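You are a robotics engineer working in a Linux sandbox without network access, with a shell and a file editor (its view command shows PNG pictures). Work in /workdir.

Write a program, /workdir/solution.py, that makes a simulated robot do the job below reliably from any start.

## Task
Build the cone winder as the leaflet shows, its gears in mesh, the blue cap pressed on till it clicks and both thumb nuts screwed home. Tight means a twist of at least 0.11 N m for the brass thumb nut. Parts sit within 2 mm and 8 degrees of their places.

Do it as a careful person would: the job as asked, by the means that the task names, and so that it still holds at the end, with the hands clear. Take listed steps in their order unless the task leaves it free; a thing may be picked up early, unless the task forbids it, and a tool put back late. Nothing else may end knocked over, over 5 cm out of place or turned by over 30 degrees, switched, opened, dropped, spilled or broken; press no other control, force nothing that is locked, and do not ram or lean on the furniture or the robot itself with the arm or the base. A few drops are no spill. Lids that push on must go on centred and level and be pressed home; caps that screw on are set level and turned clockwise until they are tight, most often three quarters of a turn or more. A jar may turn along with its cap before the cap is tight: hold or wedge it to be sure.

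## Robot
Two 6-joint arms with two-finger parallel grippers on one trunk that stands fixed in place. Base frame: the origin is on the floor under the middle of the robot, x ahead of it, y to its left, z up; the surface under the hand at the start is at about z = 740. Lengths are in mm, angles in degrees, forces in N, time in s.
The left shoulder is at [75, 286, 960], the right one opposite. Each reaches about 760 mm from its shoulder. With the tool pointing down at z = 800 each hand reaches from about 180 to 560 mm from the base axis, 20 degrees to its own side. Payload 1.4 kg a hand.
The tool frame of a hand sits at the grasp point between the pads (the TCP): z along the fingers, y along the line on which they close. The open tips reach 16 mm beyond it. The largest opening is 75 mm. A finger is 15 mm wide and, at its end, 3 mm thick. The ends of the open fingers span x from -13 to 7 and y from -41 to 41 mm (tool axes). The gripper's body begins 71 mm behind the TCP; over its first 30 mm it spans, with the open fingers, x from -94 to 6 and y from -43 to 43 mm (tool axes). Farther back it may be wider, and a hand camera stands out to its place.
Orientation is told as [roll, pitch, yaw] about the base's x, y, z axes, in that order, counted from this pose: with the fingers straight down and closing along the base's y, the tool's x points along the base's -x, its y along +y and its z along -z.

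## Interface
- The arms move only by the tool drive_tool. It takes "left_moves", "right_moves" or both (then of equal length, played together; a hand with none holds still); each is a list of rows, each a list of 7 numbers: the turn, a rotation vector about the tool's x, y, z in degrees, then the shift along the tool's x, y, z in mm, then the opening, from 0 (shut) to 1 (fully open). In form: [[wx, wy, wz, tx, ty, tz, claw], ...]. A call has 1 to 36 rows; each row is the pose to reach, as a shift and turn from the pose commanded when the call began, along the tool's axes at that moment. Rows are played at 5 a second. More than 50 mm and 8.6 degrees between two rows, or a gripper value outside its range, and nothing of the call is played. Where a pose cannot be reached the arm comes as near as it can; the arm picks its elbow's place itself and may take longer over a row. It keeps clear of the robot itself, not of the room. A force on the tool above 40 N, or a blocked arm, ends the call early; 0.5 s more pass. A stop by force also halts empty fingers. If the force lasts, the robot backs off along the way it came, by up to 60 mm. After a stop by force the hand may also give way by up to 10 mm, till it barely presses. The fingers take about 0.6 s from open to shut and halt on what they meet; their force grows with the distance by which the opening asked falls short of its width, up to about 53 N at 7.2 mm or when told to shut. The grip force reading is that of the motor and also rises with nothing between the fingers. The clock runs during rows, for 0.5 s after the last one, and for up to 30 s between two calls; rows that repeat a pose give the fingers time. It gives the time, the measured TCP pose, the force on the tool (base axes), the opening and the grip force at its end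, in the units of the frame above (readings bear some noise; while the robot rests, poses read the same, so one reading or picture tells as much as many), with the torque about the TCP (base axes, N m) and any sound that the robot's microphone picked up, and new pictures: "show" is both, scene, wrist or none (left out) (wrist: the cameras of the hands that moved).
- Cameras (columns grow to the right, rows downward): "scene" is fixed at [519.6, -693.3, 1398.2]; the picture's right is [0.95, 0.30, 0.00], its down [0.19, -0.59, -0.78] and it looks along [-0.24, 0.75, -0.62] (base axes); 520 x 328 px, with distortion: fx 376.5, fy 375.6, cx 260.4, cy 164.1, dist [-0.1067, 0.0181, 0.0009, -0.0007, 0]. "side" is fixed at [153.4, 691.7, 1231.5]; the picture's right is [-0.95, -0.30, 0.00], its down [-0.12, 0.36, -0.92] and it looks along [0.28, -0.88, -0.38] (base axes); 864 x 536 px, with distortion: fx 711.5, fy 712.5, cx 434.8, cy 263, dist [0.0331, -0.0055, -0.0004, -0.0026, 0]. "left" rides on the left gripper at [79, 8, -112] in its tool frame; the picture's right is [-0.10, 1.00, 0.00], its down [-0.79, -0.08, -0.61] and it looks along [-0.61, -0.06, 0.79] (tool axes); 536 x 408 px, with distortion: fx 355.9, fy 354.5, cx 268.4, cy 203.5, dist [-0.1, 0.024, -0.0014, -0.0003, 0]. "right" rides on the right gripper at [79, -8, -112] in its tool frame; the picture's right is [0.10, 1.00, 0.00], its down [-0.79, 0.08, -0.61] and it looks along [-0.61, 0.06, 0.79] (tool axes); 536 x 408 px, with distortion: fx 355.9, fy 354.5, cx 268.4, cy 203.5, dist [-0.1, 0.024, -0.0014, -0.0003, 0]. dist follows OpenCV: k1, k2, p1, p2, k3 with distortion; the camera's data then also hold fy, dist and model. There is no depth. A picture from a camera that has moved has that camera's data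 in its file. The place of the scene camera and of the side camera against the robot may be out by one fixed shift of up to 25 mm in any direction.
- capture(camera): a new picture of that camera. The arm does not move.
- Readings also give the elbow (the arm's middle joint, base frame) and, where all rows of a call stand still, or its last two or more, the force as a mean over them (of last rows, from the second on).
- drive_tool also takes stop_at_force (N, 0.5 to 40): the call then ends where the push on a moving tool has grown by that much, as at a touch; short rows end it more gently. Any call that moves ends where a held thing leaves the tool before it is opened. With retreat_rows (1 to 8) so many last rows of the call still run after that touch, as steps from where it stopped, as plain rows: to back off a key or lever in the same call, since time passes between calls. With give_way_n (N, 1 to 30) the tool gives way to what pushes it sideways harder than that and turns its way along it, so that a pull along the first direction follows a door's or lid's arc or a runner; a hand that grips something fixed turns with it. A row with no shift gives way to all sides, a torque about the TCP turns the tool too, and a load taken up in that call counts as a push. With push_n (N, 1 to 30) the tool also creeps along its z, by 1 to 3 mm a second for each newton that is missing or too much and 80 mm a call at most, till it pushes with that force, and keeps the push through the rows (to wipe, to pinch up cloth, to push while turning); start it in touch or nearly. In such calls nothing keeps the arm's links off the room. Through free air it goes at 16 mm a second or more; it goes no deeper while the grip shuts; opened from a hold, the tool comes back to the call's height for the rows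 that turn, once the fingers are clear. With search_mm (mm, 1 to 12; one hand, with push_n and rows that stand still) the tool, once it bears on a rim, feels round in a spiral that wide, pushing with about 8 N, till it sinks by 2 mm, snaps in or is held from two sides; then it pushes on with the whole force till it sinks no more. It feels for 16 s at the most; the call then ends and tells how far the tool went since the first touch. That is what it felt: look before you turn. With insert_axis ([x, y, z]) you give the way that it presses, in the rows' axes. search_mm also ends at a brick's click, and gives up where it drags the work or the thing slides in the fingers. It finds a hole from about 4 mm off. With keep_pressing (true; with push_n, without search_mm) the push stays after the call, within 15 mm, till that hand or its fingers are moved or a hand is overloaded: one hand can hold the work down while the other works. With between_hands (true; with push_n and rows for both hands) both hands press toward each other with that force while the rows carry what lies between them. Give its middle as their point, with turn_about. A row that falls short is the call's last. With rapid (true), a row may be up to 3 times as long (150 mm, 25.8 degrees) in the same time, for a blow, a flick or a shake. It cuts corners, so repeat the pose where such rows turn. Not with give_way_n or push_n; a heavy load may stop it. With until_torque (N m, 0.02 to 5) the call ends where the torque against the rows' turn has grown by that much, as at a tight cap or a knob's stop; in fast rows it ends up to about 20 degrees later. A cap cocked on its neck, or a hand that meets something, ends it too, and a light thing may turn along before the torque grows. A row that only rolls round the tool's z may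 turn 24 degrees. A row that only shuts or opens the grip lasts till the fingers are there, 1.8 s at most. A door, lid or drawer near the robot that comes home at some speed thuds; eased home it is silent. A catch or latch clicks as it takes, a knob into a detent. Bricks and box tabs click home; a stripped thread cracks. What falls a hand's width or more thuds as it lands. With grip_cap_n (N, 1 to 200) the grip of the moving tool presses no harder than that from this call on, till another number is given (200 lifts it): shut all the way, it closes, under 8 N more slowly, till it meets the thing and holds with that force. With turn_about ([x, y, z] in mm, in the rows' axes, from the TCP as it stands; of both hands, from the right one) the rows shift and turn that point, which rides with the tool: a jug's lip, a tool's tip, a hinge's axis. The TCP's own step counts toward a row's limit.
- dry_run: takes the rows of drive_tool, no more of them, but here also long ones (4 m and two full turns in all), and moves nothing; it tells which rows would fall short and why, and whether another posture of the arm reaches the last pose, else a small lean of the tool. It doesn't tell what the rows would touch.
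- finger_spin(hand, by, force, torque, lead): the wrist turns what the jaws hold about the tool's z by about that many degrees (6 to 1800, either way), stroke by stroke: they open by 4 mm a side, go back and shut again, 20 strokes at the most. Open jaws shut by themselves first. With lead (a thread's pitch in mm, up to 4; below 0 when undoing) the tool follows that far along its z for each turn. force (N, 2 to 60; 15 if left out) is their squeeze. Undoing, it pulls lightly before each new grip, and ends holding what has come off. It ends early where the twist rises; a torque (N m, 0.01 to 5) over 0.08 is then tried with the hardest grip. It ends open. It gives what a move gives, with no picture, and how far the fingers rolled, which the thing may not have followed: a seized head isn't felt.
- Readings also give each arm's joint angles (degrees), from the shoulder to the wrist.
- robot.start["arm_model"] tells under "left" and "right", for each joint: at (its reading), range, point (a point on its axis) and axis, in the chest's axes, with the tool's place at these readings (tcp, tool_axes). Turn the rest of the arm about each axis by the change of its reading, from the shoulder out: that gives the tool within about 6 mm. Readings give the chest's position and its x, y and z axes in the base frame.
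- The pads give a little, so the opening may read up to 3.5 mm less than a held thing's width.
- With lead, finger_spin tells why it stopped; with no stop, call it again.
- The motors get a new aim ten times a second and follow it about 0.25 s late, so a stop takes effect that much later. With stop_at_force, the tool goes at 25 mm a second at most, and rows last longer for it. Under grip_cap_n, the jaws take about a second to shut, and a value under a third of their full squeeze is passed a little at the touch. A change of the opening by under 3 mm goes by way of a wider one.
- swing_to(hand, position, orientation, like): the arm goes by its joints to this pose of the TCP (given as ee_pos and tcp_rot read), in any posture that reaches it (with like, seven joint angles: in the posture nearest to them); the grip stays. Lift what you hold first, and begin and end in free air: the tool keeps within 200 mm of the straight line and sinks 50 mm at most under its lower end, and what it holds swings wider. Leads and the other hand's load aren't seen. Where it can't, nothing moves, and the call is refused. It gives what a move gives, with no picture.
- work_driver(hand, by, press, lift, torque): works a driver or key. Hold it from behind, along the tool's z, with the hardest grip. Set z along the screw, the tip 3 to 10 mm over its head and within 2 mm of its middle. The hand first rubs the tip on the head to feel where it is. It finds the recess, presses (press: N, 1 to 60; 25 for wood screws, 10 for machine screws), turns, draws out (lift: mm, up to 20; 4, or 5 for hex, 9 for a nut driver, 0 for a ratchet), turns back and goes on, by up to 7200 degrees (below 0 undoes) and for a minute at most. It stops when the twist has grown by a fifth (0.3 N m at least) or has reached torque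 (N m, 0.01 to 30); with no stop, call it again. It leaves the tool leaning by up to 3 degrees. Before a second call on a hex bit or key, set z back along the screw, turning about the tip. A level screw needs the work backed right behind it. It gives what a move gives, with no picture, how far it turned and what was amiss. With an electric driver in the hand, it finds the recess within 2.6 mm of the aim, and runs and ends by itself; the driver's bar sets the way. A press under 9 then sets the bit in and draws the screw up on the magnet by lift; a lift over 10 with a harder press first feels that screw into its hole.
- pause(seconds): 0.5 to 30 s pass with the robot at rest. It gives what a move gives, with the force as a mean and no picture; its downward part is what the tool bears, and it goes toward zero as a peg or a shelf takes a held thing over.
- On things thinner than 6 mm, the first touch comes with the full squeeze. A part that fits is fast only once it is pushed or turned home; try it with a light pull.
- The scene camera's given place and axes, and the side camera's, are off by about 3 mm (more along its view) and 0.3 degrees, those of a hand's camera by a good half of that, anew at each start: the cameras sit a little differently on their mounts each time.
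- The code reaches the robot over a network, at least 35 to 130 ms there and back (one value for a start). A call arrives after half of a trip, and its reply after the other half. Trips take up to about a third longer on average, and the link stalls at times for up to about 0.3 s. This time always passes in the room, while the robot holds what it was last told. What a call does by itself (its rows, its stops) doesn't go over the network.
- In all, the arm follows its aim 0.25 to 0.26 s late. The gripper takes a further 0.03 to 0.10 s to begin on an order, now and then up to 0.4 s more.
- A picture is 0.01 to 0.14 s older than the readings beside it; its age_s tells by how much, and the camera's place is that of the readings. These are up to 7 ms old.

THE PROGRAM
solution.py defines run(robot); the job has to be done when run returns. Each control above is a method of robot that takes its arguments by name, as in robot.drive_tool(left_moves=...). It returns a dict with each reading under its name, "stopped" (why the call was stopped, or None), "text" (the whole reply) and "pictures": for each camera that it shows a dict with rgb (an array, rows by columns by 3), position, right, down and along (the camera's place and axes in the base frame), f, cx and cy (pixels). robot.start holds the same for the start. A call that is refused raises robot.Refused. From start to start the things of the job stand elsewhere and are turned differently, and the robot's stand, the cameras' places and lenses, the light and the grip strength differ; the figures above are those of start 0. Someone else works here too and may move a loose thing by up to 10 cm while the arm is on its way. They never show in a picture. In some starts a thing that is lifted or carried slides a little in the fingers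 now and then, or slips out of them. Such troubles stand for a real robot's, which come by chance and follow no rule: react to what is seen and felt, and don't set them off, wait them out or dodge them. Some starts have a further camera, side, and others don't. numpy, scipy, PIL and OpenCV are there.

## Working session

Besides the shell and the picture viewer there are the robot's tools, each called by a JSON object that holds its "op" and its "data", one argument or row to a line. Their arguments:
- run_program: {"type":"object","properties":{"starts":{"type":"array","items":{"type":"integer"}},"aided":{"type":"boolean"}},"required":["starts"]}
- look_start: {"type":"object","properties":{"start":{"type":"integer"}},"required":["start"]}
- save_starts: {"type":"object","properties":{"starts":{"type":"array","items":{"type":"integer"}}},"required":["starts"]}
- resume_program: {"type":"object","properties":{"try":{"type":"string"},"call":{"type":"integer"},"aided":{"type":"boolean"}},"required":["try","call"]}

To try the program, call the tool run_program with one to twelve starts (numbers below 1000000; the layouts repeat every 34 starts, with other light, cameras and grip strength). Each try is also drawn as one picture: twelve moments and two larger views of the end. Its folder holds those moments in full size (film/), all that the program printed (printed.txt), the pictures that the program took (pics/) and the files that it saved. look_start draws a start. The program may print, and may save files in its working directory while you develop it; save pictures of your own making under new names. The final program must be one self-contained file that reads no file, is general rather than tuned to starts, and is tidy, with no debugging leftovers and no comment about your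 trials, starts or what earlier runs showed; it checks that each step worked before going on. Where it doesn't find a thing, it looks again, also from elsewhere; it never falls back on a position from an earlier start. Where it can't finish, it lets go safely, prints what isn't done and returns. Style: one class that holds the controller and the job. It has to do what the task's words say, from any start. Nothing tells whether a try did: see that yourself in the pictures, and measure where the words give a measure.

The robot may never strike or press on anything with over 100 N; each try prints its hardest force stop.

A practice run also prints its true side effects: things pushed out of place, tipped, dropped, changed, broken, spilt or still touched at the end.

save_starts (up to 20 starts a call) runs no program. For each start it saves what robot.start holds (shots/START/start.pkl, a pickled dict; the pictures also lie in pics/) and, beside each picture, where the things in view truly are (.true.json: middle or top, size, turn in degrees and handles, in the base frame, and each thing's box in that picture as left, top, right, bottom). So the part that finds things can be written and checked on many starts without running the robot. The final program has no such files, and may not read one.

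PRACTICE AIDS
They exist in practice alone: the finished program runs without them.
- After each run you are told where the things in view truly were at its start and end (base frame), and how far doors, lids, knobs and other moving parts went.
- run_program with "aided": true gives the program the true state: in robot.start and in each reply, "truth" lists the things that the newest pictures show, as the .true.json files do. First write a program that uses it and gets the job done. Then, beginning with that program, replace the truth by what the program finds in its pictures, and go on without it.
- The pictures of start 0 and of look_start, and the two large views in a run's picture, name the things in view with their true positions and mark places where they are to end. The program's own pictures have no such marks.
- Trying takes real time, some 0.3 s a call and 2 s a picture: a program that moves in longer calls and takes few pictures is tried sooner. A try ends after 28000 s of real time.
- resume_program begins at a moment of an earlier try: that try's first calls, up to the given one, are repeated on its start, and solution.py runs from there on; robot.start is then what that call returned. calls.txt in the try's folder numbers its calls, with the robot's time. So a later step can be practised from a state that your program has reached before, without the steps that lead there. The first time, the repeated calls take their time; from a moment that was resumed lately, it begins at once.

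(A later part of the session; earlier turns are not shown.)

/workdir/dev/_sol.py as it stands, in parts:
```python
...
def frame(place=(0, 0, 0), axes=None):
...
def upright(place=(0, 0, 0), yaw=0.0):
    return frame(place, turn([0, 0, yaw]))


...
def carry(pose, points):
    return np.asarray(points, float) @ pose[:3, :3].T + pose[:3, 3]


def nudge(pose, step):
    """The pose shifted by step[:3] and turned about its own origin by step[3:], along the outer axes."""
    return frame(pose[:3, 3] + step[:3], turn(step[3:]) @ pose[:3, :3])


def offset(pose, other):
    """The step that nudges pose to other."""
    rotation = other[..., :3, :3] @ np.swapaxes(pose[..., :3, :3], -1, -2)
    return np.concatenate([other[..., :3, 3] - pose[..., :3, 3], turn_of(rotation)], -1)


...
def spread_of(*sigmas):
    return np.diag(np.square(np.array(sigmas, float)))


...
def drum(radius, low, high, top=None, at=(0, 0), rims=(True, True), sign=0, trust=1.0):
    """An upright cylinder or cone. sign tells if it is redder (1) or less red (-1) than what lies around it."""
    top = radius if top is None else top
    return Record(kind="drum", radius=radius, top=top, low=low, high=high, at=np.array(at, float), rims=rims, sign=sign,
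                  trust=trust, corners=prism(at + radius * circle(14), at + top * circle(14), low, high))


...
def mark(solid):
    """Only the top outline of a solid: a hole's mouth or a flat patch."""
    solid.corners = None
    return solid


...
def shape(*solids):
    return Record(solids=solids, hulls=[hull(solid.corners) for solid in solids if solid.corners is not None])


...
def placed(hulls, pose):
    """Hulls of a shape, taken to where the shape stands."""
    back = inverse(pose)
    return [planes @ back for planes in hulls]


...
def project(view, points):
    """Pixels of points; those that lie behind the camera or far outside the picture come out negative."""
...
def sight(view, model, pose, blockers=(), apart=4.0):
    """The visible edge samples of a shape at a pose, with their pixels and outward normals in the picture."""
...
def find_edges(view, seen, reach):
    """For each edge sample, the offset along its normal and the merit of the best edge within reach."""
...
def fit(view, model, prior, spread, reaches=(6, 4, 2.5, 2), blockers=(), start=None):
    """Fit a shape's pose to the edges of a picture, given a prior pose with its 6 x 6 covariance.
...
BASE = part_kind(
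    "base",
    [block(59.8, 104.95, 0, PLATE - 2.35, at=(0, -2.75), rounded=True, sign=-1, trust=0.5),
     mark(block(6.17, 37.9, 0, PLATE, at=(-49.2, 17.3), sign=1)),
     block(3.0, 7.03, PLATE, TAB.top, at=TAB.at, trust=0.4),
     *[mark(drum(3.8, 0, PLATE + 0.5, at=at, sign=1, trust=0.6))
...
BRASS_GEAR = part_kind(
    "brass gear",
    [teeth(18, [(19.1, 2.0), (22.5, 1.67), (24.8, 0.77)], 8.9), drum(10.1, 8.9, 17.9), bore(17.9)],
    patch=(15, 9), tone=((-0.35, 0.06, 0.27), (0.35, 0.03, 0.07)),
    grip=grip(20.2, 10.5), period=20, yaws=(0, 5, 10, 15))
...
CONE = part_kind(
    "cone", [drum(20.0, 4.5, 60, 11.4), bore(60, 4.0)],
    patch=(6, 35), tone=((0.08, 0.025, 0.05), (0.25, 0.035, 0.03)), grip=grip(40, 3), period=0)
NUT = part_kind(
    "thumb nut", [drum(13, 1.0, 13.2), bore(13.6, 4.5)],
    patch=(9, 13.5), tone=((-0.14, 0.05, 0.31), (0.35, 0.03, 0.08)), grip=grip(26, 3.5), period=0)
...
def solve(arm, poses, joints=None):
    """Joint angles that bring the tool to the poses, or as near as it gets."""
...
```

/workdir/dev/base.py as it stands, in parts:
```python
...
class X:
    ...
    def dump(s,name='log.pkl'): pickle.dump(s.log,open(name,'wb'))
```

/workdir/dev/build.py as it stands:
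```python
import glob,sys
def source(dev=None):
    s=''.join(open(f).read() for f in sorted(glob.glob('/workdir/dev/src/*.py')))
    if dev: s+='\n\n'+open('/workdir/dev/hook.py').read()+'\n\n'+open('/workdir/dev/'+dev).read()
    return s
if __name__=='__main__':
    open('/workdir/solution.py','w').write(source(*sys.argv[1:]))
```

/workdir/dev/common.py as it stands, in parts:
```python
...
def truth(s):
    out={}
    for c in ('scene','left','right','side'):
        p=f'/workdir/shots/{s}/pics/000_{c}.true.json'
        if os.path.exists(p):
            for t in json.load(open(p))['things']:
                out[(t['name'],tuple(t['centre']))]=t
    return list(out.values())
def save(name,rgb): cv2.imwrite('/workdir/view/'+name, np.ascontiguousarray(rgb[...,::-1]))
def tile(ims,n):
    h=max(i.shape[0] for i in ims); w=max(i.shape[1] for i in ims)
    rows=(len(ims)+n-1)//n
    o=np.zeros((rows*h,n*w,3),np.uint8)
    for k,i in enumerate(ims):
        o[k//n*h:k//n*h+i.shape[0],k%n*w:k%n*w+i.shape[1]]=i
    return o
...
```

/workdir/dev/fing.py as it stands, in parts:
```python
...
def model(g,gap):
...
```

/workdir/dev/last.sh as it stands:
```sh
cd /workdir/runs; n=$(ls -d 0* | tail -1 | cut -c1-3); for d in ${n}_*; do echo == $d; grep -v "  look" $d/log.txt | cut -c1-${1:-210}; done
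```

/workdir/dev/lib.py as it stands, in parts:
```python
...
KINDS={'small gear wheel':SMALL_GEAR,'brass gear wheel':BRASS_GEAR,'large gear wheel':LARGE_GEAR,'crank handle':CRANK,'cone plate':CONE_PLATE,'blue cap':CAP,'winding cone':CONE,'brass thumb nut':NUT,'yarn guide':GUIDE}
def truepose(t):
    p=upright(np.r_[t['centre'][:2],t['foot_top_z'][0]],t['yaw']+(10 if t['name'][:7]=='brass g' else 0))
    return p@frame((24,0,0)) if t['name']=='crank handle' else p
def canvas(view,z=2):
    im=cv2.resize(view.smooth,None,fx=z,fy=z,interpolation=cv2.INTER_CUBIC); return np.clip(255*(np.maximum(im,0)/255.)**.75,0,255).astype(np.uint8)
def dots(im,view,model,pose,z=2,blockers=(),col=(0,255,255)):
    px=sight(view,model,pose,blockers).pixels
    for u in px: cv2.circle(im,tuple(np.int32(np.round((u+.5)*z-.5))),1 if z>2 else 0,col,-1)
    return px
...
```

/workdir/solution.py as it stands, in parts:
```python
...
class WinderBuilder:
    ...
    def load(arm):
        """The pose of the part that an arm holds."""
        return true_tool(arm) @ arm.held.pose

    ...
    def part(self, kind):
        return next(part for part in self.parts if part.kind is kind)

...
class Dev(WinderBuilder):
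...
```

```bash
cd /workdir/dev; ./last.sh 200 | tail -60; cat dims.py
```

```text
== 013_start0
[143 243/4]   lowered to 31.30 [ 1.1  0.4  2.7 -0.  -0.3 -0.1] [-0.6, -0.9, 1.6] 16.40
[144 244/6]   lowered to 23.30 [ 1.5  0.7 10.2 -0.  -0.3 -0.1] [1.3, 0.5, 5.7] 16.40
[145 246/8]   ROBOT ['heard: snap']
[145 246/8]   lowered to 15.30 [ 1.4  0.9 16.6  0.1 -0.4 -0.1] [1.3, 1.4, 9.8] 16.40
[146 247/11]   lowered to 35.30 [ 1.2 -0.1 -2.4  0.1 -0.2 -0.1] [1.2, 0.7, -0.3] 16.40
[149 249/15] seated blue cap 0.59 27.66 [-0.2 -0.9 -0.8 -0.  -0.   0. ] [([465.0, -35.0, 782.0], -102.0, 0, [776.0, 789.0])]
[149 249/15] CHECKPOINT cap
[150 249/16] seated small gear 0.54 110.60 [-0.4 -0.7  1.   0.1 -0.3 -1.3] [([465.0, -72.0, 778.0], -79.0, 0, [756.0, 799.0])]
[150 249/18] plan cone plate right 25.00 72.00 -38.22 1.93
[152 257/26] located 0.43 [ 1.  -6.4  0.  -0.2  0.  -0.1] [([288.0, -140.0, 746.0], -59.0, 0, [740.0, 752.0])]
[156 261/32] at grip 0.41 [ 0.  -2.   0.2 -0.3  0.1 -0.1]
[159 264/37] held 52.60 0.52 76.34 [ 0.5  0.8 -0.1 -0.5  0.5 -0.2] [ 282.8 -133.8  760.7   -0.8    0.7   30.5] [([290.0, -140.0, 766.0], -59.0, 0, [760.0, 772.0])]
[161 270/45] held 52.60 0.58 83.99 [ 1.  -0.6 -0.6  0.6  0.  -0.1] [460.4 -66.1 886.4   0.3   0.7 -79.6] [([468.0, -76.0, 891.0], -169.0, 1, [885.0, 898.0])]
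[164 275/53]   lowered to 64.60 [-0.3 -0.1  2.3 -0.1 -0.2  0.1] [0.3, 0.1, 0.1] 52.60
[165 275/54] held 52.60 0.59 79.07 [ 0.3 -0.4 -0.4 -0.7 -0.3  0.1] [458.5 -65.6 806.2  -0.4  -0.9 -79. ] [([466.0, -75.0, 813.0], -169.0, 2, [806.0, 820.0])]
[166 276/56]   over [0. 0.] [-1.3  0.   4.1 -0.3 -0.2  0.4]
[167 278/58]   lowered to 51.60 [ 0.1  0.3  5.8  0.1 -0.2  0.1] [0.7, 0.2, 4.2] 52.60
[168 279/60]   lowered to 66.60 [-1.3 -1.3 -3.3 -0.3  0.5  0.1] [-0.5, -0.4, -1.6] 52.60
[169 280/61]   over [-0.5 -0.5] [ 0.5  0.3  3.2  0.2 -0.1  0. ]
[170 282/64]   lowered to 51.60 [ 0.5  0.6  5.8  0.3 -0.3 -0.1] [0.4, 0.8, 2.6] 52.60
[171 283/66]   lowered to 66.60 [-2.3 -1.4 -4.1 -0.1  0.4 -0.1] [0.0, 1.4, -1.8] 52.60
[172 283/67] held 52.60 0.60 80.02 [ 0.3 -0.1 -0.1 -0.1 -0.2  0.2] [456.2 -66.2 801.9  -0.2   0.1 -79.2] [([464.0, -75.0, 809.0], -169.0, 1, [802.0, 815.0])]
[174 285/70]   over [-0.5 -1. ] [-0.6 -1.2  6.1  0.  -0.  -0.1]
[175 287/72]   lowered to 51.60 [ 1.   0.5  6.7  0.2 -0.3 -0. ] [-0.2, 1.0, 5.0] 52.60
[176 288/74]   lowered to 66.60 [-1.  -1.5 -2.8 -0.4  0.6 -0.2] [-0.3, -0.5, -1.5] 52.60
[179 291/79]   over [-1.5 -0.5] [-2.  -2.   2.6 -0.2  0.2 -0.1]
[180 293/81]   lowered to 51.60 [ 1.2  1.9  5.4  0.3 -0.6 -0. ] [-0.5, -0.5, 2.4] 52.50
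[181 294/83]   lowered to 66.60 [-0.6  0.1 -2.5 -0.3  0.2  0.1] [-0.3, -0.7, -1.6] 52.50
[182 294/84] held 52.50 0.60 80.14 [ 0.1  0.  -0.  -0.  -0.1  0. ] [456.9 -65.2 804.3  -0.3  -0.1 -79.2] [([464.0, -74.0, 811.0], -169.0, 1, [805.0, 817.0])]
[183 295/85]   over [-1.5 -1. ] [-1.  -0.6  4.8 -0.1 -0.4  0.1]
[184 297/87]   lowered to 51.60 [ 0.2  1.7  3.1  0.3 -0.5  0.2] [-0.9, 0.1, -0.4] 52.50
[185 298/90]   lowered to 45.40 [-1.1  0.7  3.5  0.1 -0.1  0.1] [1.0, 0.3, 3.5] 52.50
[188 301/94] seated cone plate 0.64 89.03 [-0.7  0.1  0.4 -0.1  0.   0.4] [([465.0, -73.0, 796.0], -169.0, 0, [790.0, 802.0])]
[188 301/94] CHECKPOINT plate
[188 301/96] plan cone right 15.00 0.00 0.00 6.43
[190 306/102] located 0.35 [-1.7 -4.8  0.1  0.  -0.  -0. ] [([353.0, -243.0, 770.0], -81.0, 0, [740.0, 800.0])]
[194 312/108] at grip 0.22 [-0.   0.8  0.   0.2 -0.3  0. ]
[197 315/113] held 38.20 0.32 36.68 [ 0.1 -1.  -0.2 -0.6 -1.  -0.1] [ 347.4 -238.2  758.8   -0.2   -1.2   -0.5] [([354.0, -244.0, 789.0], -81.0, 0, [759.0, 819.0])]
[199 319/120] held 38.20 0.37 41.86 [-0.3 -0.2 -0.3 -0.3  0.5  0. ] [460.1 -64.2 886.9  -0.2   0.3  -0.5] [([467.0, -71.0, 916.0], -81.0, 1, [886.0, 946.0])]
[200 320/121]   over [0. 0.] [ 1.   0.3  3.2 -0.2  0.2 -0.3]
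[201 322/124]   lowered to 126.50 [ 1.1  0.2  8.4  0.3 -0.9  0.2] [2.9, 0.8, 6.1] 38.20
[202 323/125]   lowered to 141.50 [-0.8  0.3  2.1  0.1 -0.2  0.2] [0.2, -0.5, -0.6] 38.20
[203 324/127]   over [-1.  0.] [-1.1  0.3  4.3  0.2 -0.1  0.2]
[204 326/130]   lowered to 126.50 [ 0.1 -0.5  1.  -0.1 -0.2  0.1] [0.0, 0.4, 0.6] 38.20
[206 329/134]   lowered to 60.60 [-1.1 -0.8  2.1 -0.3 -0.   0.2] [0.0, 0.1, 1.0] 38.60
[209 332/139] seated cone 0.34 34.24 [-0.2  0.2  9.9 -0.1  0.  -0. ] [([465.0, -72.0, 832.0], -81.0, 0, [802.0, 862.0])]
[209 332/139] CHECKPOINT cone
[209 332/140] plan thumb nut left 20.00 0.00 0.00 4.04
[212 340/147] located 0.55 [-1.3  1.   0.4 -0.  -0.  -0. ] [([374.0, 85.0, 747.0], -90.0, 0, [740.0, 755.0]), ([275.0, 32.0, 747.0], -57.0, 0, [740.0, 755.0])]
[218 346/153] at grip 0.49 [-1.6  0.4  1.  -0.   0.2 -0. ]
[221 349/157] held 25.90 0.53 35.12 [ 0.  -0.1  0.  -0.1 -1.8  0. ] [363.9  95.7 759.9   0.2  -1.5   0. ] [([372.0, 86.0, 767.0], -90.0, 0, [759.0, 774.0]), ([275.0, 32.0, 747.0], -57.0, 0, [740.0, 75
[223 351/162] held 25.90 0.58 38.92 [-0.3  0.   0.1 -0.1  0.2 -0. ] [458.2  35.4 828.8  -0.2  -0.    0.1] [([467.0, 26.0, 835.0], -90.0, 2, [826.0, 843.0]), ([275.0, 32.0, 747.0], -57.0, 0, [740.0, 75
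[223 351/162] CHECKPOINT overnut
[225 354/166]   lowered to 65.00 [ 0.4 -0.6 10.9 -0.2  0.2  0. ] [0.9, -1.0, 7.0] 25.90
[226 354/167] [([468.0, 25.0, 822.0], -90.0, 2, [814.0, 830.0]), ([275.0, 32.0, 747.0], -57.0, 0, [740.0, 755.0])]
[227 357/170]   lowered to 59.00 [ 0.8 -0.5 16.6 -0.3 -0.1 -0. ] [1.7, -1.9, 9.4] 25.90
[228 357/171] [([469.0, 25.0, 822.0], -90.0, 2, [814.0, 830.0]), ([275.0, 32.0, 747.0], -57.0, 0, [740.0, 755.0])]
[228 357/171] CHECKPOINT onnut
from calq import *
import vis, sys
from vis import *
L=pickle.load(open('../runs/005_start0/log.pkl','rb'))
def drawm(view,model,pose,z=3,blockers=(),im=None,col=(0,255,255)):
    if im is None:
        im=cv2.resize(view.rgb,None,fx=z,fy=z,interpolation=cv2.INTER_CUBIC); im=np.clip(255*(im/255.)**.75,0,255).astype(np.uint8)
    s=sight(view,model,pose,blockers)
    for u in s.pixels: cv2.circle(im,tuple(np.int32(np.round((u+.5)*z-.5))),1,col,-1)
    return im,s.pixels
P={
'small gear wheel':(lambda g:shape(teeth(12,[(g['r0'],g['w0']),(15,g['w1']),(17.2,g['w2'])],g['t'],g['ph']),drum(g['r'],g['t'],g['h']),block(g['s'],g['s'],g['h'],g['H']),mark(drum(g['b'],0,g['H']))),dict(r0=11.9,w0=1.6,w1=1.5,w2=.5,t=10.,ph=0.,r=11.,h=32.,s=7.5,H=43.,b=4.5)),
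'brass gear wheel':(lambda g:shape(teeth(18,[(g['r0'],g['w0']),(22.5,g['w1']),(24.8,g['w2'])],g['t'],g['ph']),drum(g['r'],g['t'],g['H']),mark(drum(g['b'],0,g['H']))),dict(r0=19.4,w0=1.9,w1=1.6,w2=.6,t=9.,ph=10.,r=10.,H=18.,b=4.)),
'large gear wheel':(lambda g:shape(teeth(30,[(g['r0'],g['w0']),(37.5,g['w1']),(39.8,g['w2'])],g['t'],g['ph']),drum(g['r'],g['t'],g['h']),block(g['s'],g['s'],g['h'],g['H']),mark(drum(g['b'],0,g['H']))),dict(r0=34.4,w0=2.2,w1=1.6,w2=.7,t=10.,ph=0.,r=12.,h=34.,s=7.5,H=45.,b=4.5)),
'cone plate':(lambda g:shape(drum(26.,0,g['H']),mark(block(g['s'],g['s'],0,g['H']))),dict(H=12.,s=8.2)),
'winding cone':(lambda g:shape(drum(g['r'],g['z'],60,g['top']),mark(drum(g['b'],0,60))),dict(r=20.,z=5.,top=11.5,b=4.2)),
'yarn guide':(lambda g:shape(block(15,g['w'],0,g['h']),drum(g['r'],g['h'],g['H'],rims=(1,0))),dict(w=11.,h=17.,r=5.,H=75.)),
'crank handle':(lambda g:shape(block(g['s'],g['s'],0,g['h']),mark(block(g['b'],g['b'],0,g['h'])),block(g['l']/2,g['w'],g['z0'],g['z1'],at=(-g['s']-g['l']/2,0)),drum(g['r'],g['z1'],g['k'],at=(-g['d'],0),rims=(1,0)),drum(g['r'],g['k'],g['H'],g['top'],at=(-g['d'],0),rims=(0,1))),dict(s=13.,h=12.,b=8.2,l=48.,w=9.,z0=0.,z1=8.,r=8.3,k=48.,d=51.,H=52.5,top=5.)),
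'brass thumb nut2':(lambda g:shape(drum(13,g['z'],g['h'],rims=(1,0)),drum(13,g['h'],g['H'],g['top'],rims=(0,1)),mark(drum(g['b'],0,g['H']))),dict(z=0.5,h=12.5,H=14.,top=12.,b=4.5)),
'blue cap':(lambda g:shape(drum(8.5,0,g['H'])),dict(H=13.)),
}
if __name__=='__main__':
  T={t['name']+('2' if t['centre'][0]==275 else ''):t for t in truth(0)}
  ims=[]
  for name,(mk,g) in P.items():
    V=[]; t0=T[name]; pose=upright(np.r_[t0['centre'][:2],740],t0['yaw'])
    if name=='crank handle': pose=pose@frame((24.5,0,0))
    for t,c,r in L:
        if t==name:
            h=list(r['pictures'])[0]; p=r['pictures'][h]; R,pc,_,_=truecam(h,p,r,c); v=make_view(p,frame(pc,R.T))
            if name=='blue cap' and V: continue
            m=mk(g)
            best=max((fit(v,m,nudge(pose,np.array([a,b,0,0,0,y])),spread_of(4,4,1.5,.2,.2,3),(4,3,2)) for a in range(-16,8,3) for b in range(-9,10,3) for y in (0,)),key=lambda f:f.support)
            V.append([v,best.pose])
    keys=list(g); n=len(keys); g0=dict(g)
    for rng in (4,4,3,3,2,2,2):
        H=np.zeros((n+6*len(V),)*2); b=np.zeros(len(H)); H[:n,:n]=np.eye(n)*.5; b[:n]=[.5*(g0[k]-g[k]) for k in keys]
        for i,(v,po) in enumerate(V):
            s=sight(v,mk(g),po); sh,me=find_edges(v,s,rng); J=[]
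            for k in keys:
                gg=dict(g); gg[k]+=1e-4; s2=sight(v,mk(gg),po)
                J.append(((s2.pixels-s.pixels)*s.normals).sum(1)/1e-4 if len(s2.pixels)==len(s.pixels) else 0*sh)
            for k in range(6): J.append(((project(v,carry(nudge(po,np.eye(6)[k]*.01),s.local))-s.pixels)*s.normals).sum(1)/.01)
            J=np.clip(np.array(J).T,-10,10); w=me*s.weight/(1+(sh/(rng/3))**2)**2; ix=np.r_[:n,n+6*i:n+6*i+6]
            H[np.ix_(ix,ix)]+=J.T@(J*w[:,None]); b[ix]+=J.T@(w*sh)
            W=1/np.array([3,3,4,.2,.2,1])**2; H[ix[n:],ix[n:]]+=W; b[ix[n:]]+=W*offset(po,pose)*[0,0,1,1,1,1]
        x=np.linalg.solve(H,b)
        for k,dd in zip(keys,x): g[k]+=dd
        for i in range(len(V)): V[i][1]=nudge(V[i][1],x[n+6*i:][:6])
    print(name,{k:round(float(v),2) for k,v in g.items()})
    for v,po in V:
        print('   ',offset(pose,po),'%.2f'%fit(v,mk(g),po,spread_of(1,1,1,.2,.2,1),(2,)).support)
        im,px=drawm(v,mk(g),po); c=(px.min(0)+px.max(0))/2*3; sz=int(max(np.ptp(px,axis=0).max()*3+30,320))
        ims.append(cv2.resize(cv2.getRectSubPix(im,(sz,sz),tuple(map(float,c))),(320,320),interpolation=cv2.INTER_AREA)[::-1,::-1])
  save('a.png',tile(ims,5))
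```

```bash
cd /workdir/dev; cat > replay.py <<'EOF'
"""replay.py RUN: feed logged replies to that run's solution, and dump its views with the truth."""
import sys,os,pickle,importlib.util,tempfile,numpy as np
run=sys.argv[1]; d='/workdir/runs/'+run
spec=importlib.util.spec_from_file_location('sol',d+'/solution.py'); sol=importlib.util.module_from_spec(spec); sys.modules['sol']=sol; spec.loader.exec_module(sol)
start,log=pickle.load(open(d+'/log.pkl','rb'))
class Fake:
    Refused=Exception
    def __init__(s): s.start=start; s.i=0
    def __getattr__(s,n):
        def call(**kw):
            name,k,r=log[s.i]; s.i+=1; assert name==n,(name,n,s.i); return r
        return call
os.chdir(tempfile.mkdtemp()); out=[]
def flush(s):
    v,s.pending=s.pending,None
    if v is None: return
    out.append(dict(n=s.count,smooth=v.smooth.astype(np.float16),lens=v.lens,eye=v.eye,tool=v.tool,gap=v.gap,side=v.arm.side,on_base=v.on_base,base=s.base,truth=s.truth,blockers=v.blockers,
      parts=[(p.kind.name,p.pose) for p in s.parts],held=(v.arm.held.part.kind.name,v.tool@v.arm.held.pose) if v.arm.held else None))
sol.Dev.flush=flush
sol.run(Fake()); print(len(out),len(log)); pickle.dump(out,open(d+'/views.pkl','wb'))
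EOF
(python replay.py 011_start0; python replay.py 013_start0) & (python replay.py 011_start10;  python replay.py 012_start0); wait; ls -la ../runs/*/views.pkl
```

```text
22 78
Traceback (most recent call last):
  File "/workdir/runs/011_start10/solution.py", line 1325, in run
    experiment(w)
    ~~~~~~~~~~^^^
  File "/workdir/runs/011_start10/solution.py", line 1335, in experiment
    w.set_meshing_gear(BRASS_GEAR, MIDDLE_SHAFT, SMALL_GEAR, 20); w.checkpoint('brass')
    ~~~~~~~~~~~~~~~~~~^^^^^^^^^^^^^^^^^^^^^^^^^^^^^^^^^^^^^^^^^^
  File "/workdir/runs/011_start10/solution.py", line 1225, in set_meshing_gear
    raise Trouble(f"the {kind.name} didn't mesh")
sol.Trouble: the brass gear didn't mesh

19 83
21 87
27 82
-rw-r--r-- 1 agent agent 28959489 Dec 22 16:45 ../runs/011_start0/views.pkl
-rw-r--r-- 1 agent agent 25010296 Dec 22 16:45 ../runs/011_start10/views.pkl
-rw-r--r-- 1 agent agent 35540730 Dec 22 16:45 ../runs/012_start0/views.pkl
-rw-r--r-- 1 agent agent 27643958 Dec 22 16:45 ../runs/013_start0/views.pkl
```

```bash
cd /workdir/dev; cat > cal3.py <<'EOF'
"""Shape calibration against logged views with truth."""
from lib import *
import glob,sys
ORIGIN={s:(465,-27) for s in range(34)}
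ORIGIN.update({2:(565,-127),**{s:(565,-27) for s in (4,10,24,25)},**{s:(515,-27) for s in (12,15,29)},**{s:(515,-77) for s in (19,23,30)},**{s:(465,-77) for s in (11,16,26)}})
NAME={v.name:k for k,v in KINDS.items()}
def views(runs):
    for d in runs:
        s=int(d.split('start')[1])%34
        for r in pickle.load(open('/workdir/runs/%s/views.pkl'%d,'rb')):
            if not r['on_base']: continue
            v=Record(smooth=r['smooth'].astype(np.float32),lens=r['lens'],eye=r['eye'],blockers=r['blockers'],tones=None,ridges=None,r=r,run=d)
            v.shift=np.r_[r['base'][:2,3]-ORIGIN[s],0]
            yield v
def cases(V,kind):
    out=[]
    for v in V:
        r=v.r
        known=[p for n,p in r['parts'] if n==kind.name and p is not None]
        if r['held'] and r['held'][0]==kind.name: known=[r['held'][1]]+known
        for t in r['truth']:
            if t['name']!=NAME[kind.name]: continue
            c=np.array(t['centre'],float)+v.shift
            pose=upright(c,t['yaw']+(10 if kind is BRASS_GEAR else 0))
            mid={'crank':(-24.3,0,26.3)}.get(kind.name,(0,0,(t['size'][2]-.5)/2))
            near=[p for p in known if np.linalg.norm(carry(p,mid)-c)<8]
            if t['tilt']>0 and near: pose=frame(c,near[0][:3,:3])
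            elif t['tilt']>0: continue
            pose=pose@frame(-np.array(mid))
            if t['tilt']==0: pose[2,3]=t['foot_top_z'][0]
            if np.linalg.norm(pose[:3,3]-v.eye[:3,3])>260: continue
            others=[h for n,p in r['parts'] if p is not None and n!=kind.name and not (r['held'] and r['held'][0]==n) for h in placed(KINDS[NAME[n]].model.hulls,p)]+placed(BASE.model.hulls,r['base'])
            if r['held'] and r['held'][0]!=kind.name: others+=placed(KINDS[NAME[r['held'][0]]].model.hulls,r['held'][1])
            if sight(v,kind.model,pose,others).share>.35: out.append([v,pose,pose.copy(),others,t['tilt']])
    return out
def calibrate(C,mk,g,show=12):
    keys=list(g); n=len(keys); g0=dict(g); g=dict(g)
    for rng in (5,4,4,3,3,2,2,2):
        H=np.zeros((n+6*len(C),)*2); b=np.zeros(len(H)); H[:n,:n]=np.eye(n)*.5; b[:n]=[.5*(g0[k]-g[k]) for k in keys]
        for i,(v,pose,po,others,tilt) in enumerate(C):
            s=sight(v,mk(g),po,others); sh,me=find_edges(v,s,rng); J=[]
            for k in keys:
                gg=dict(g); gg[k]+=1e-4; s2=sight(v,mk(gg),po,others)
                J.append(((s2.pixels-s.pixels)*s.normals).sum(1)/1e-4 if len(s2.pixels)==len(s.pixels) else 0*sh)
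            for k in range(6): J.append(((project(v,carry(nudge(po,np.eye(6)[k]*.01),s.local))-s.pixels)*s.normals).sum(1)/.01)
            J=np.clip(np.array(J).T,-10,10); w=me*s.weight/(1+(sh/(rng/3))**2)**2; ix=np.r_[:n,n+6*i:n+6*i+6]
            H[np.ix_(ix,ix)]+=J.T@(J*w[:,None]); b[ix]+=J.T@(w*sh)
            W=1/np.array([.7,.7,.5,.2+tilt/2,.2+tilt/2,1.5])**2; H[ix[n:],ix[n:]]+=W; b[ix[n:]]+=W*offset(po,pose)
        x=np.linalg.solve(H,b)
        for k,dd in zip(keys,x): g[k]+=dd
        for i in range(len(C)): C[i][2]=nudge(C[i][2],x[n+6*i:][:6])
    print({k:round(float(v),2) for k,v in g.items()})
    report(C,mk(g),show); return g
def report(C,model,show=12):
    ims=[]
    for v,pose,po,others,tilt in C:
        f=fit(v,model,po,spread_of(3,3,3,.3+tilt/2,.3+tilt/2,2),(3,2,2),others)
        print('  ',v.run,v.r['n'],v.r['side'][0],'d%.0f'%np.linalg.norm(pose[:3,3]-v.eye[:3,3]),offset(pose,po)[:3],'free',offset(pose,f.pose),'%.2f'%f.support)
        im=canvas(v,4); px=dots(im,v,model,po,4,others); c=(px.min(0)+px.max(0))/2*4; sz=int(max(np.ptp(px,axis=0).max()*4+60,300))
        ims.append(np.ascontiguousarray(cv2.resize(cv2.getRectSubPix(im,(sz,sz),tuple(map(float,c))),(400,400),interpolation=cv2.INTER_AREA)[::-1,::-1]))
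    k=max(1,-(-len(ims)//show)); save('a.png',tile(ims[::k],4))
EOF
cat > t1.py <<'EOF'
from cal3 import *
V=list(views(['011_start0','012_start0','013_start0','011_start10']))
C=cases(V,NUT)
calibrate(C,lambda g:shape(drum(g['c'],0,g['z'],rims=(1,0)),drum(g['r'],g['z'],g['h'],rims=(1,0)),drum(g['r'],g['h'],g['H'],g['top'],rims=(0,1)),mark(drum(g['b'],0,g['H']))),dict(c=8.5,z=5.,r=13.2,h=14.,H=15.,top=12.4,b=4.5))
EOF
python t1.py
```

```text
{'c': 9.05, 'z': 3.67, 'r': 13.19, 'h': 14.0, 'H': 13.43, 'top': 12.79, 'b': 4.5}
   012_start0 23 l d246 [-0.14  0.64 -0.21] free [ 0.2   0.39 -0.94 -0.01  0.01 -0.  ] 0.56
   012_start0 32 l d247 [-0.28  0.62 -0.34] free [-0.27  0.62 -0.49 -0.   -0.01 -0.  ] 0.54
   012_start0 41 r d255 [-0.32 -0.02  0.  ] free [-0.64 -0.56  0.36 -0.    0.01  0.  ] 0.57
   012_start0 42 r d252 [-0.26 -0.01 -0.01] free [-0.53  0.17 -0.2   0.01  0.01  0.  ] 0.61
   012_start0 43 r d252 [-0.26 -0.03 -0.02] free [-0.41  0.17 -0.2   0.02  0.01  0.  ] 0.60
   012_start0 44 r d251 [-0.29 -0.01 -0.01] free [-0.51  0.53 -0.43  0.03  0.    0.  ] 0.62
   012_start0 45 r d251 [-0.26 -0.02 -0.02] free [-0.43  0.38 -0.34  0.03 -0.    0.  ] 0.61
   012_start0 46 r d251 [-0.26  0.   -0.01] free [-0.45  0.64 -0.52  0.02  0.    0.  ] 0.62
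   012_start0 47 r d251 [-0.22 -0.03 -0.03] free [-0.48  0.49 -0.48  0.02  0.01  0.  ] 0.61
   012_start0 48 r d251 [-0.27 -0.01 -0.01] free [-0.41  0.44 -0.38  0.03  0.    0.  ] 0.60
   012_start0 49 r d251 [-0.25 -0.01 -0.01] free [-0.4   0.42 -0.37  0.03  0.    0.  ] 0.60
   013_start0 56 l d179 [-0.42  1.18 -0.2 ] free [-0.58  1.27 -0.05  0.01  0.01  0.  ] 0.70
   013_start0 57 l d154 [-0.38  1.66 -0.24] free [-0.6   1.77 -0.07 -0.02  0.06 -0.  ] 0.73
   013_start0 58 l d155 [-0.36  1.37 -0.18] free [-1.26  1.57  0.62 -0.03  0.03 -0.  ] 0.62
   013_start0 59 l d155 [-0.3   0.78 -0.13] free [-1.4   1.08  0.44 -0.55  1.03 -0.03] 0.53
   013_start0 60 l d156 [0.65 0.77 0.36] free [-0.09  0.96  1.09 -0.28  1.71 -0.03] 0.51
   013_start0 61 l d157 [0.4  0.69 0.26] free [-0.77  0.96  1.18 -0.05  1.64 -0.04] 0.53
   011_start10 17 r d179 [0.52 0.65 0.67] free [ 0.18  0.6   0.9  -0.05 -0.01  0.  ] 0.55
```

View /workdir/view/a.png

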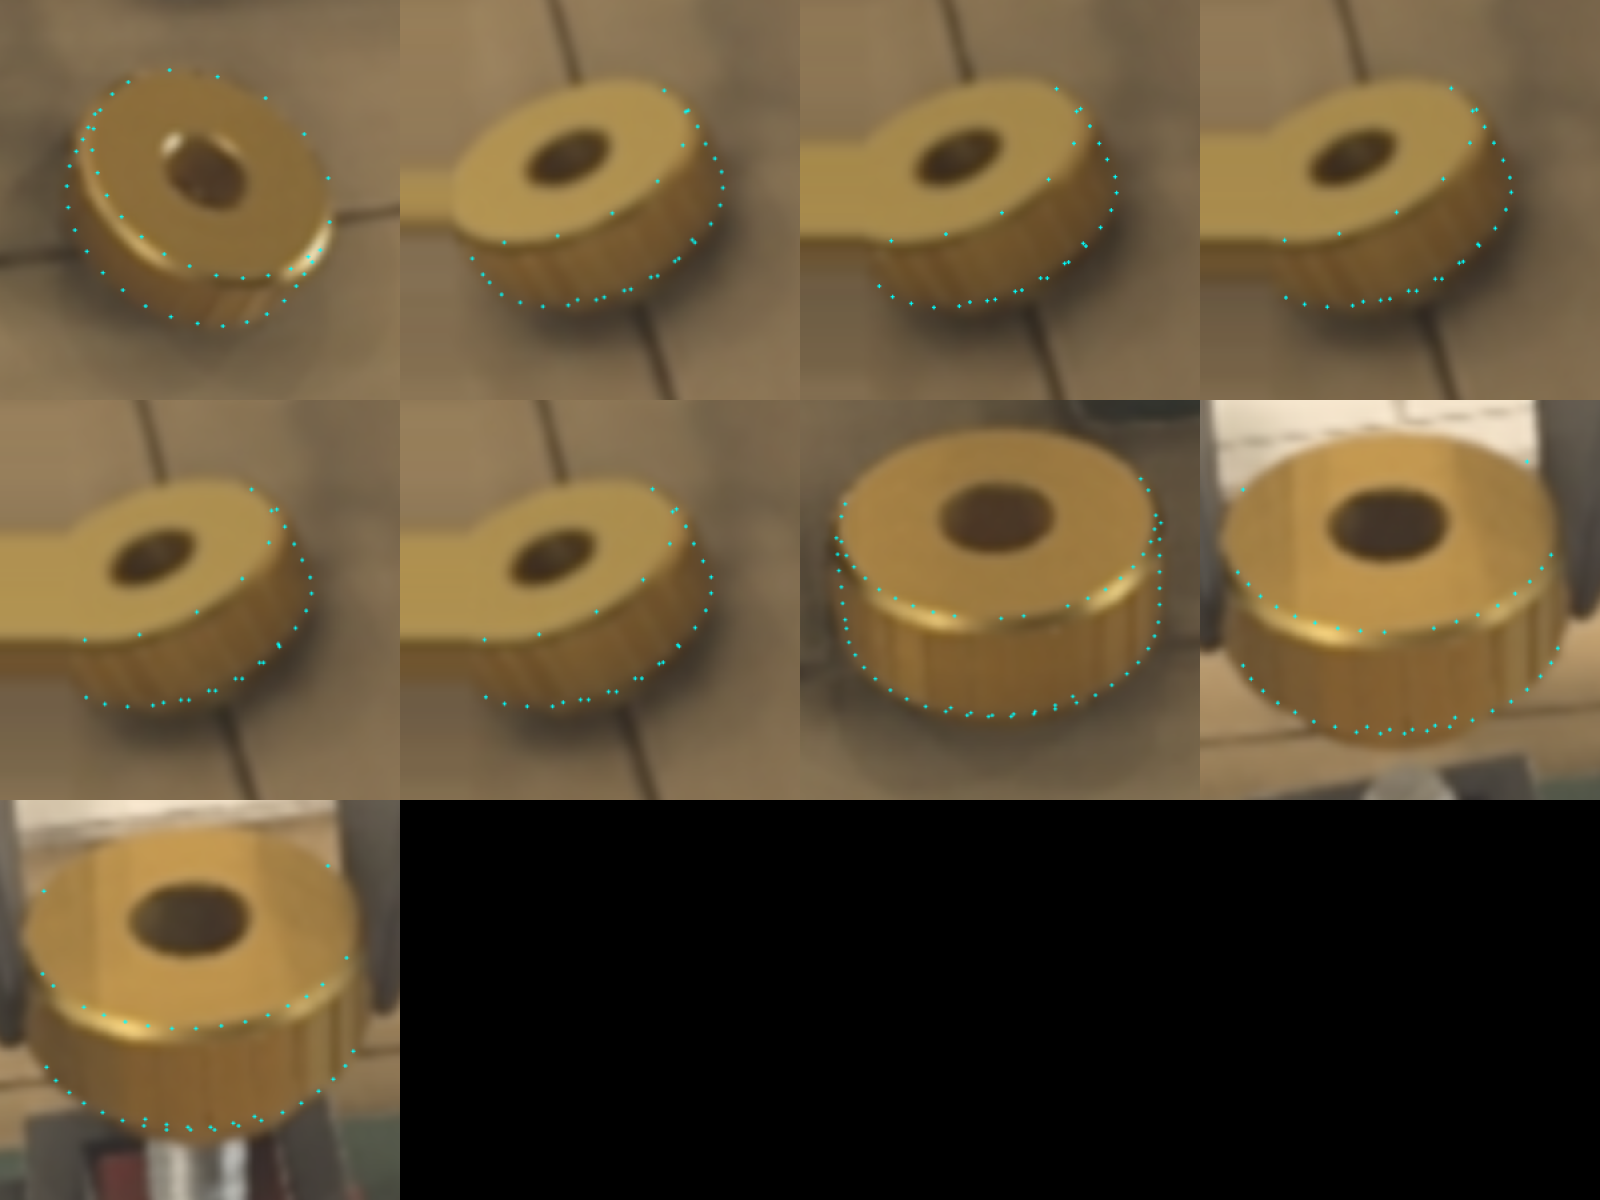

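```bash
cd /workdir/dev; cat > t1.py <<'EOF'
from cal3 import *
V=list(views(['011_start0','012_start0','013_start0','011_start10']))
C=[c for c in cases(V,NUT) if not (c[0].run=='012_start0' and c[0].r['n']>42)]
calibrate(C,lambda g:shape(drum(9,0,g['z'],rims=(1,0)),drum(g['r'],g['z'],g['h'],rims=(1,0)),drum(g['r'],g['h'],g['h']+.6,g['r']-.6,rims=(0,1)),mark(drum(g['b'],0,g['h']+.6+g['d']))),dict(z=4.,r=13.2,h=14.,b=4.5,d=.1))
import shutil; shutil.copy('/workdir/view/a.png','/workdir/view/b.png')
C=cases(V,CONE)
calibrate(C,lambda g:shape(drum(g['r'],g['z'],g['H'],g['top']),mark(drum(g['b'],0,g['H']))),dict(r=20.,z=1.,top=11.5,b=4.2,H=60.))
EOF
python t1.py
```

```text
{'z': 3.93, 'r': 13.32, 'h': 12.9, 'b': 4.69, 'd': 0.0}
   012_start0 23 l d246 [-0.13  0.77 -0.27] free [ 0.67  0.26 -1.78  0.01 -0.01  0.  ] 0.57
   012_start0 32 l d247 [-0.21  0.85 -0.48] free [ 0.11  0.92 -0.76  0.   -0.01  0.  ] 0.61
   012_start0 41 r d255 [-0.12 -0.06 -0.09] free [-0.25  0.8  -0.72  0.03 -0.01  0.  ] 0.65
   012_start0 42 r d252 [-0.19 -0.11 -0.1 ] free [-0.32  0.43 -0.48  0.03 -0.01  0.  ] 0.69
   013_start0 56 l d179 [-0.49  1.14 -0.23] free [-0.52  1.18 -0.2   0.02 -0.02  0.  ] 0.71
   013_start0 57 l d154 [-0.46  1.75 -0.3 ] free [-0.58  1.8  -0.22  0.03  0.02 -0.  ] 0.82
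   013_start0 58 l d155 [-0.44  1.42 -0.25] free [-0.74  1.52 -0.01 -0.07  0.07 -0.  ] 0.71
   013_start0 59 l d155 [-0.57  1.08 -0.42] free [-1.2   1.17 -0.07 -0.28  1.61 -0.03] 0.68
   013_start0 60 l d156 [0.64 0.83 0.52] free [-0.41  1.04  1.45 -0.29  1.2  -0.03] 0.59
   013_start0 61 l d157 [0.41 0.8  0.36] free [-1.07  0.99  1.49 -0.1   1.26 -0.03] 0.59
   011_start10 17 r d179 [0.39 0.86 0.49] free [ 0.99  1.17  0.11 -0.03  0.16 -0.  ] 0.57
{'r': 20.89, 'z': 1.2, 'top': 11.78, 'b': 4.84, 'H': 59.36}
   011_start0 8 r d140 [-0.49 -0.45 -0.1 ] free [-1.19  0.18  0.58  0.24 -0.22  0.  ] 0.31
   011_start0 9 r d155 [-0.41 -0.57 -0.05] free [-0.56 -0.35  0.18  0.23 -0.17 -0.  ] 0.37
   013_start0 51 r d222 [-0.55 -0.43 -0.21] free [-0.58 -0.37 -0.33  0.12 -0.1   0.  ] 0.33
   013_start0 54 r d157 [ 0.41 -0.05  0.26] free [ 0.35  0.    0.24 -0.04  0.58 -0.02] 0.34
   013_start0 55 r d213 [-0.05  0.01 -0.17] free [ 0.12  0.13 -0.62  0.01 -0.09  0.  ] 0.44
   013_start0 59 l d203 [-0.12  0.29 -0.42] free [ 0.15  0.   -0.85 -0.13  0.06 -0.  ] 0.52
   013_start0 60 l d194 [-0.05  0.07  0.26] free [-0.38  0.33  0.48 -0.14  0.2   0.  ] 0.54
   013_start0 61 l d194 [-0.01 -0.    0.37] free [-0.82  0.64  1.14 -0.09  0.16 -0.  ] 0.53
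```

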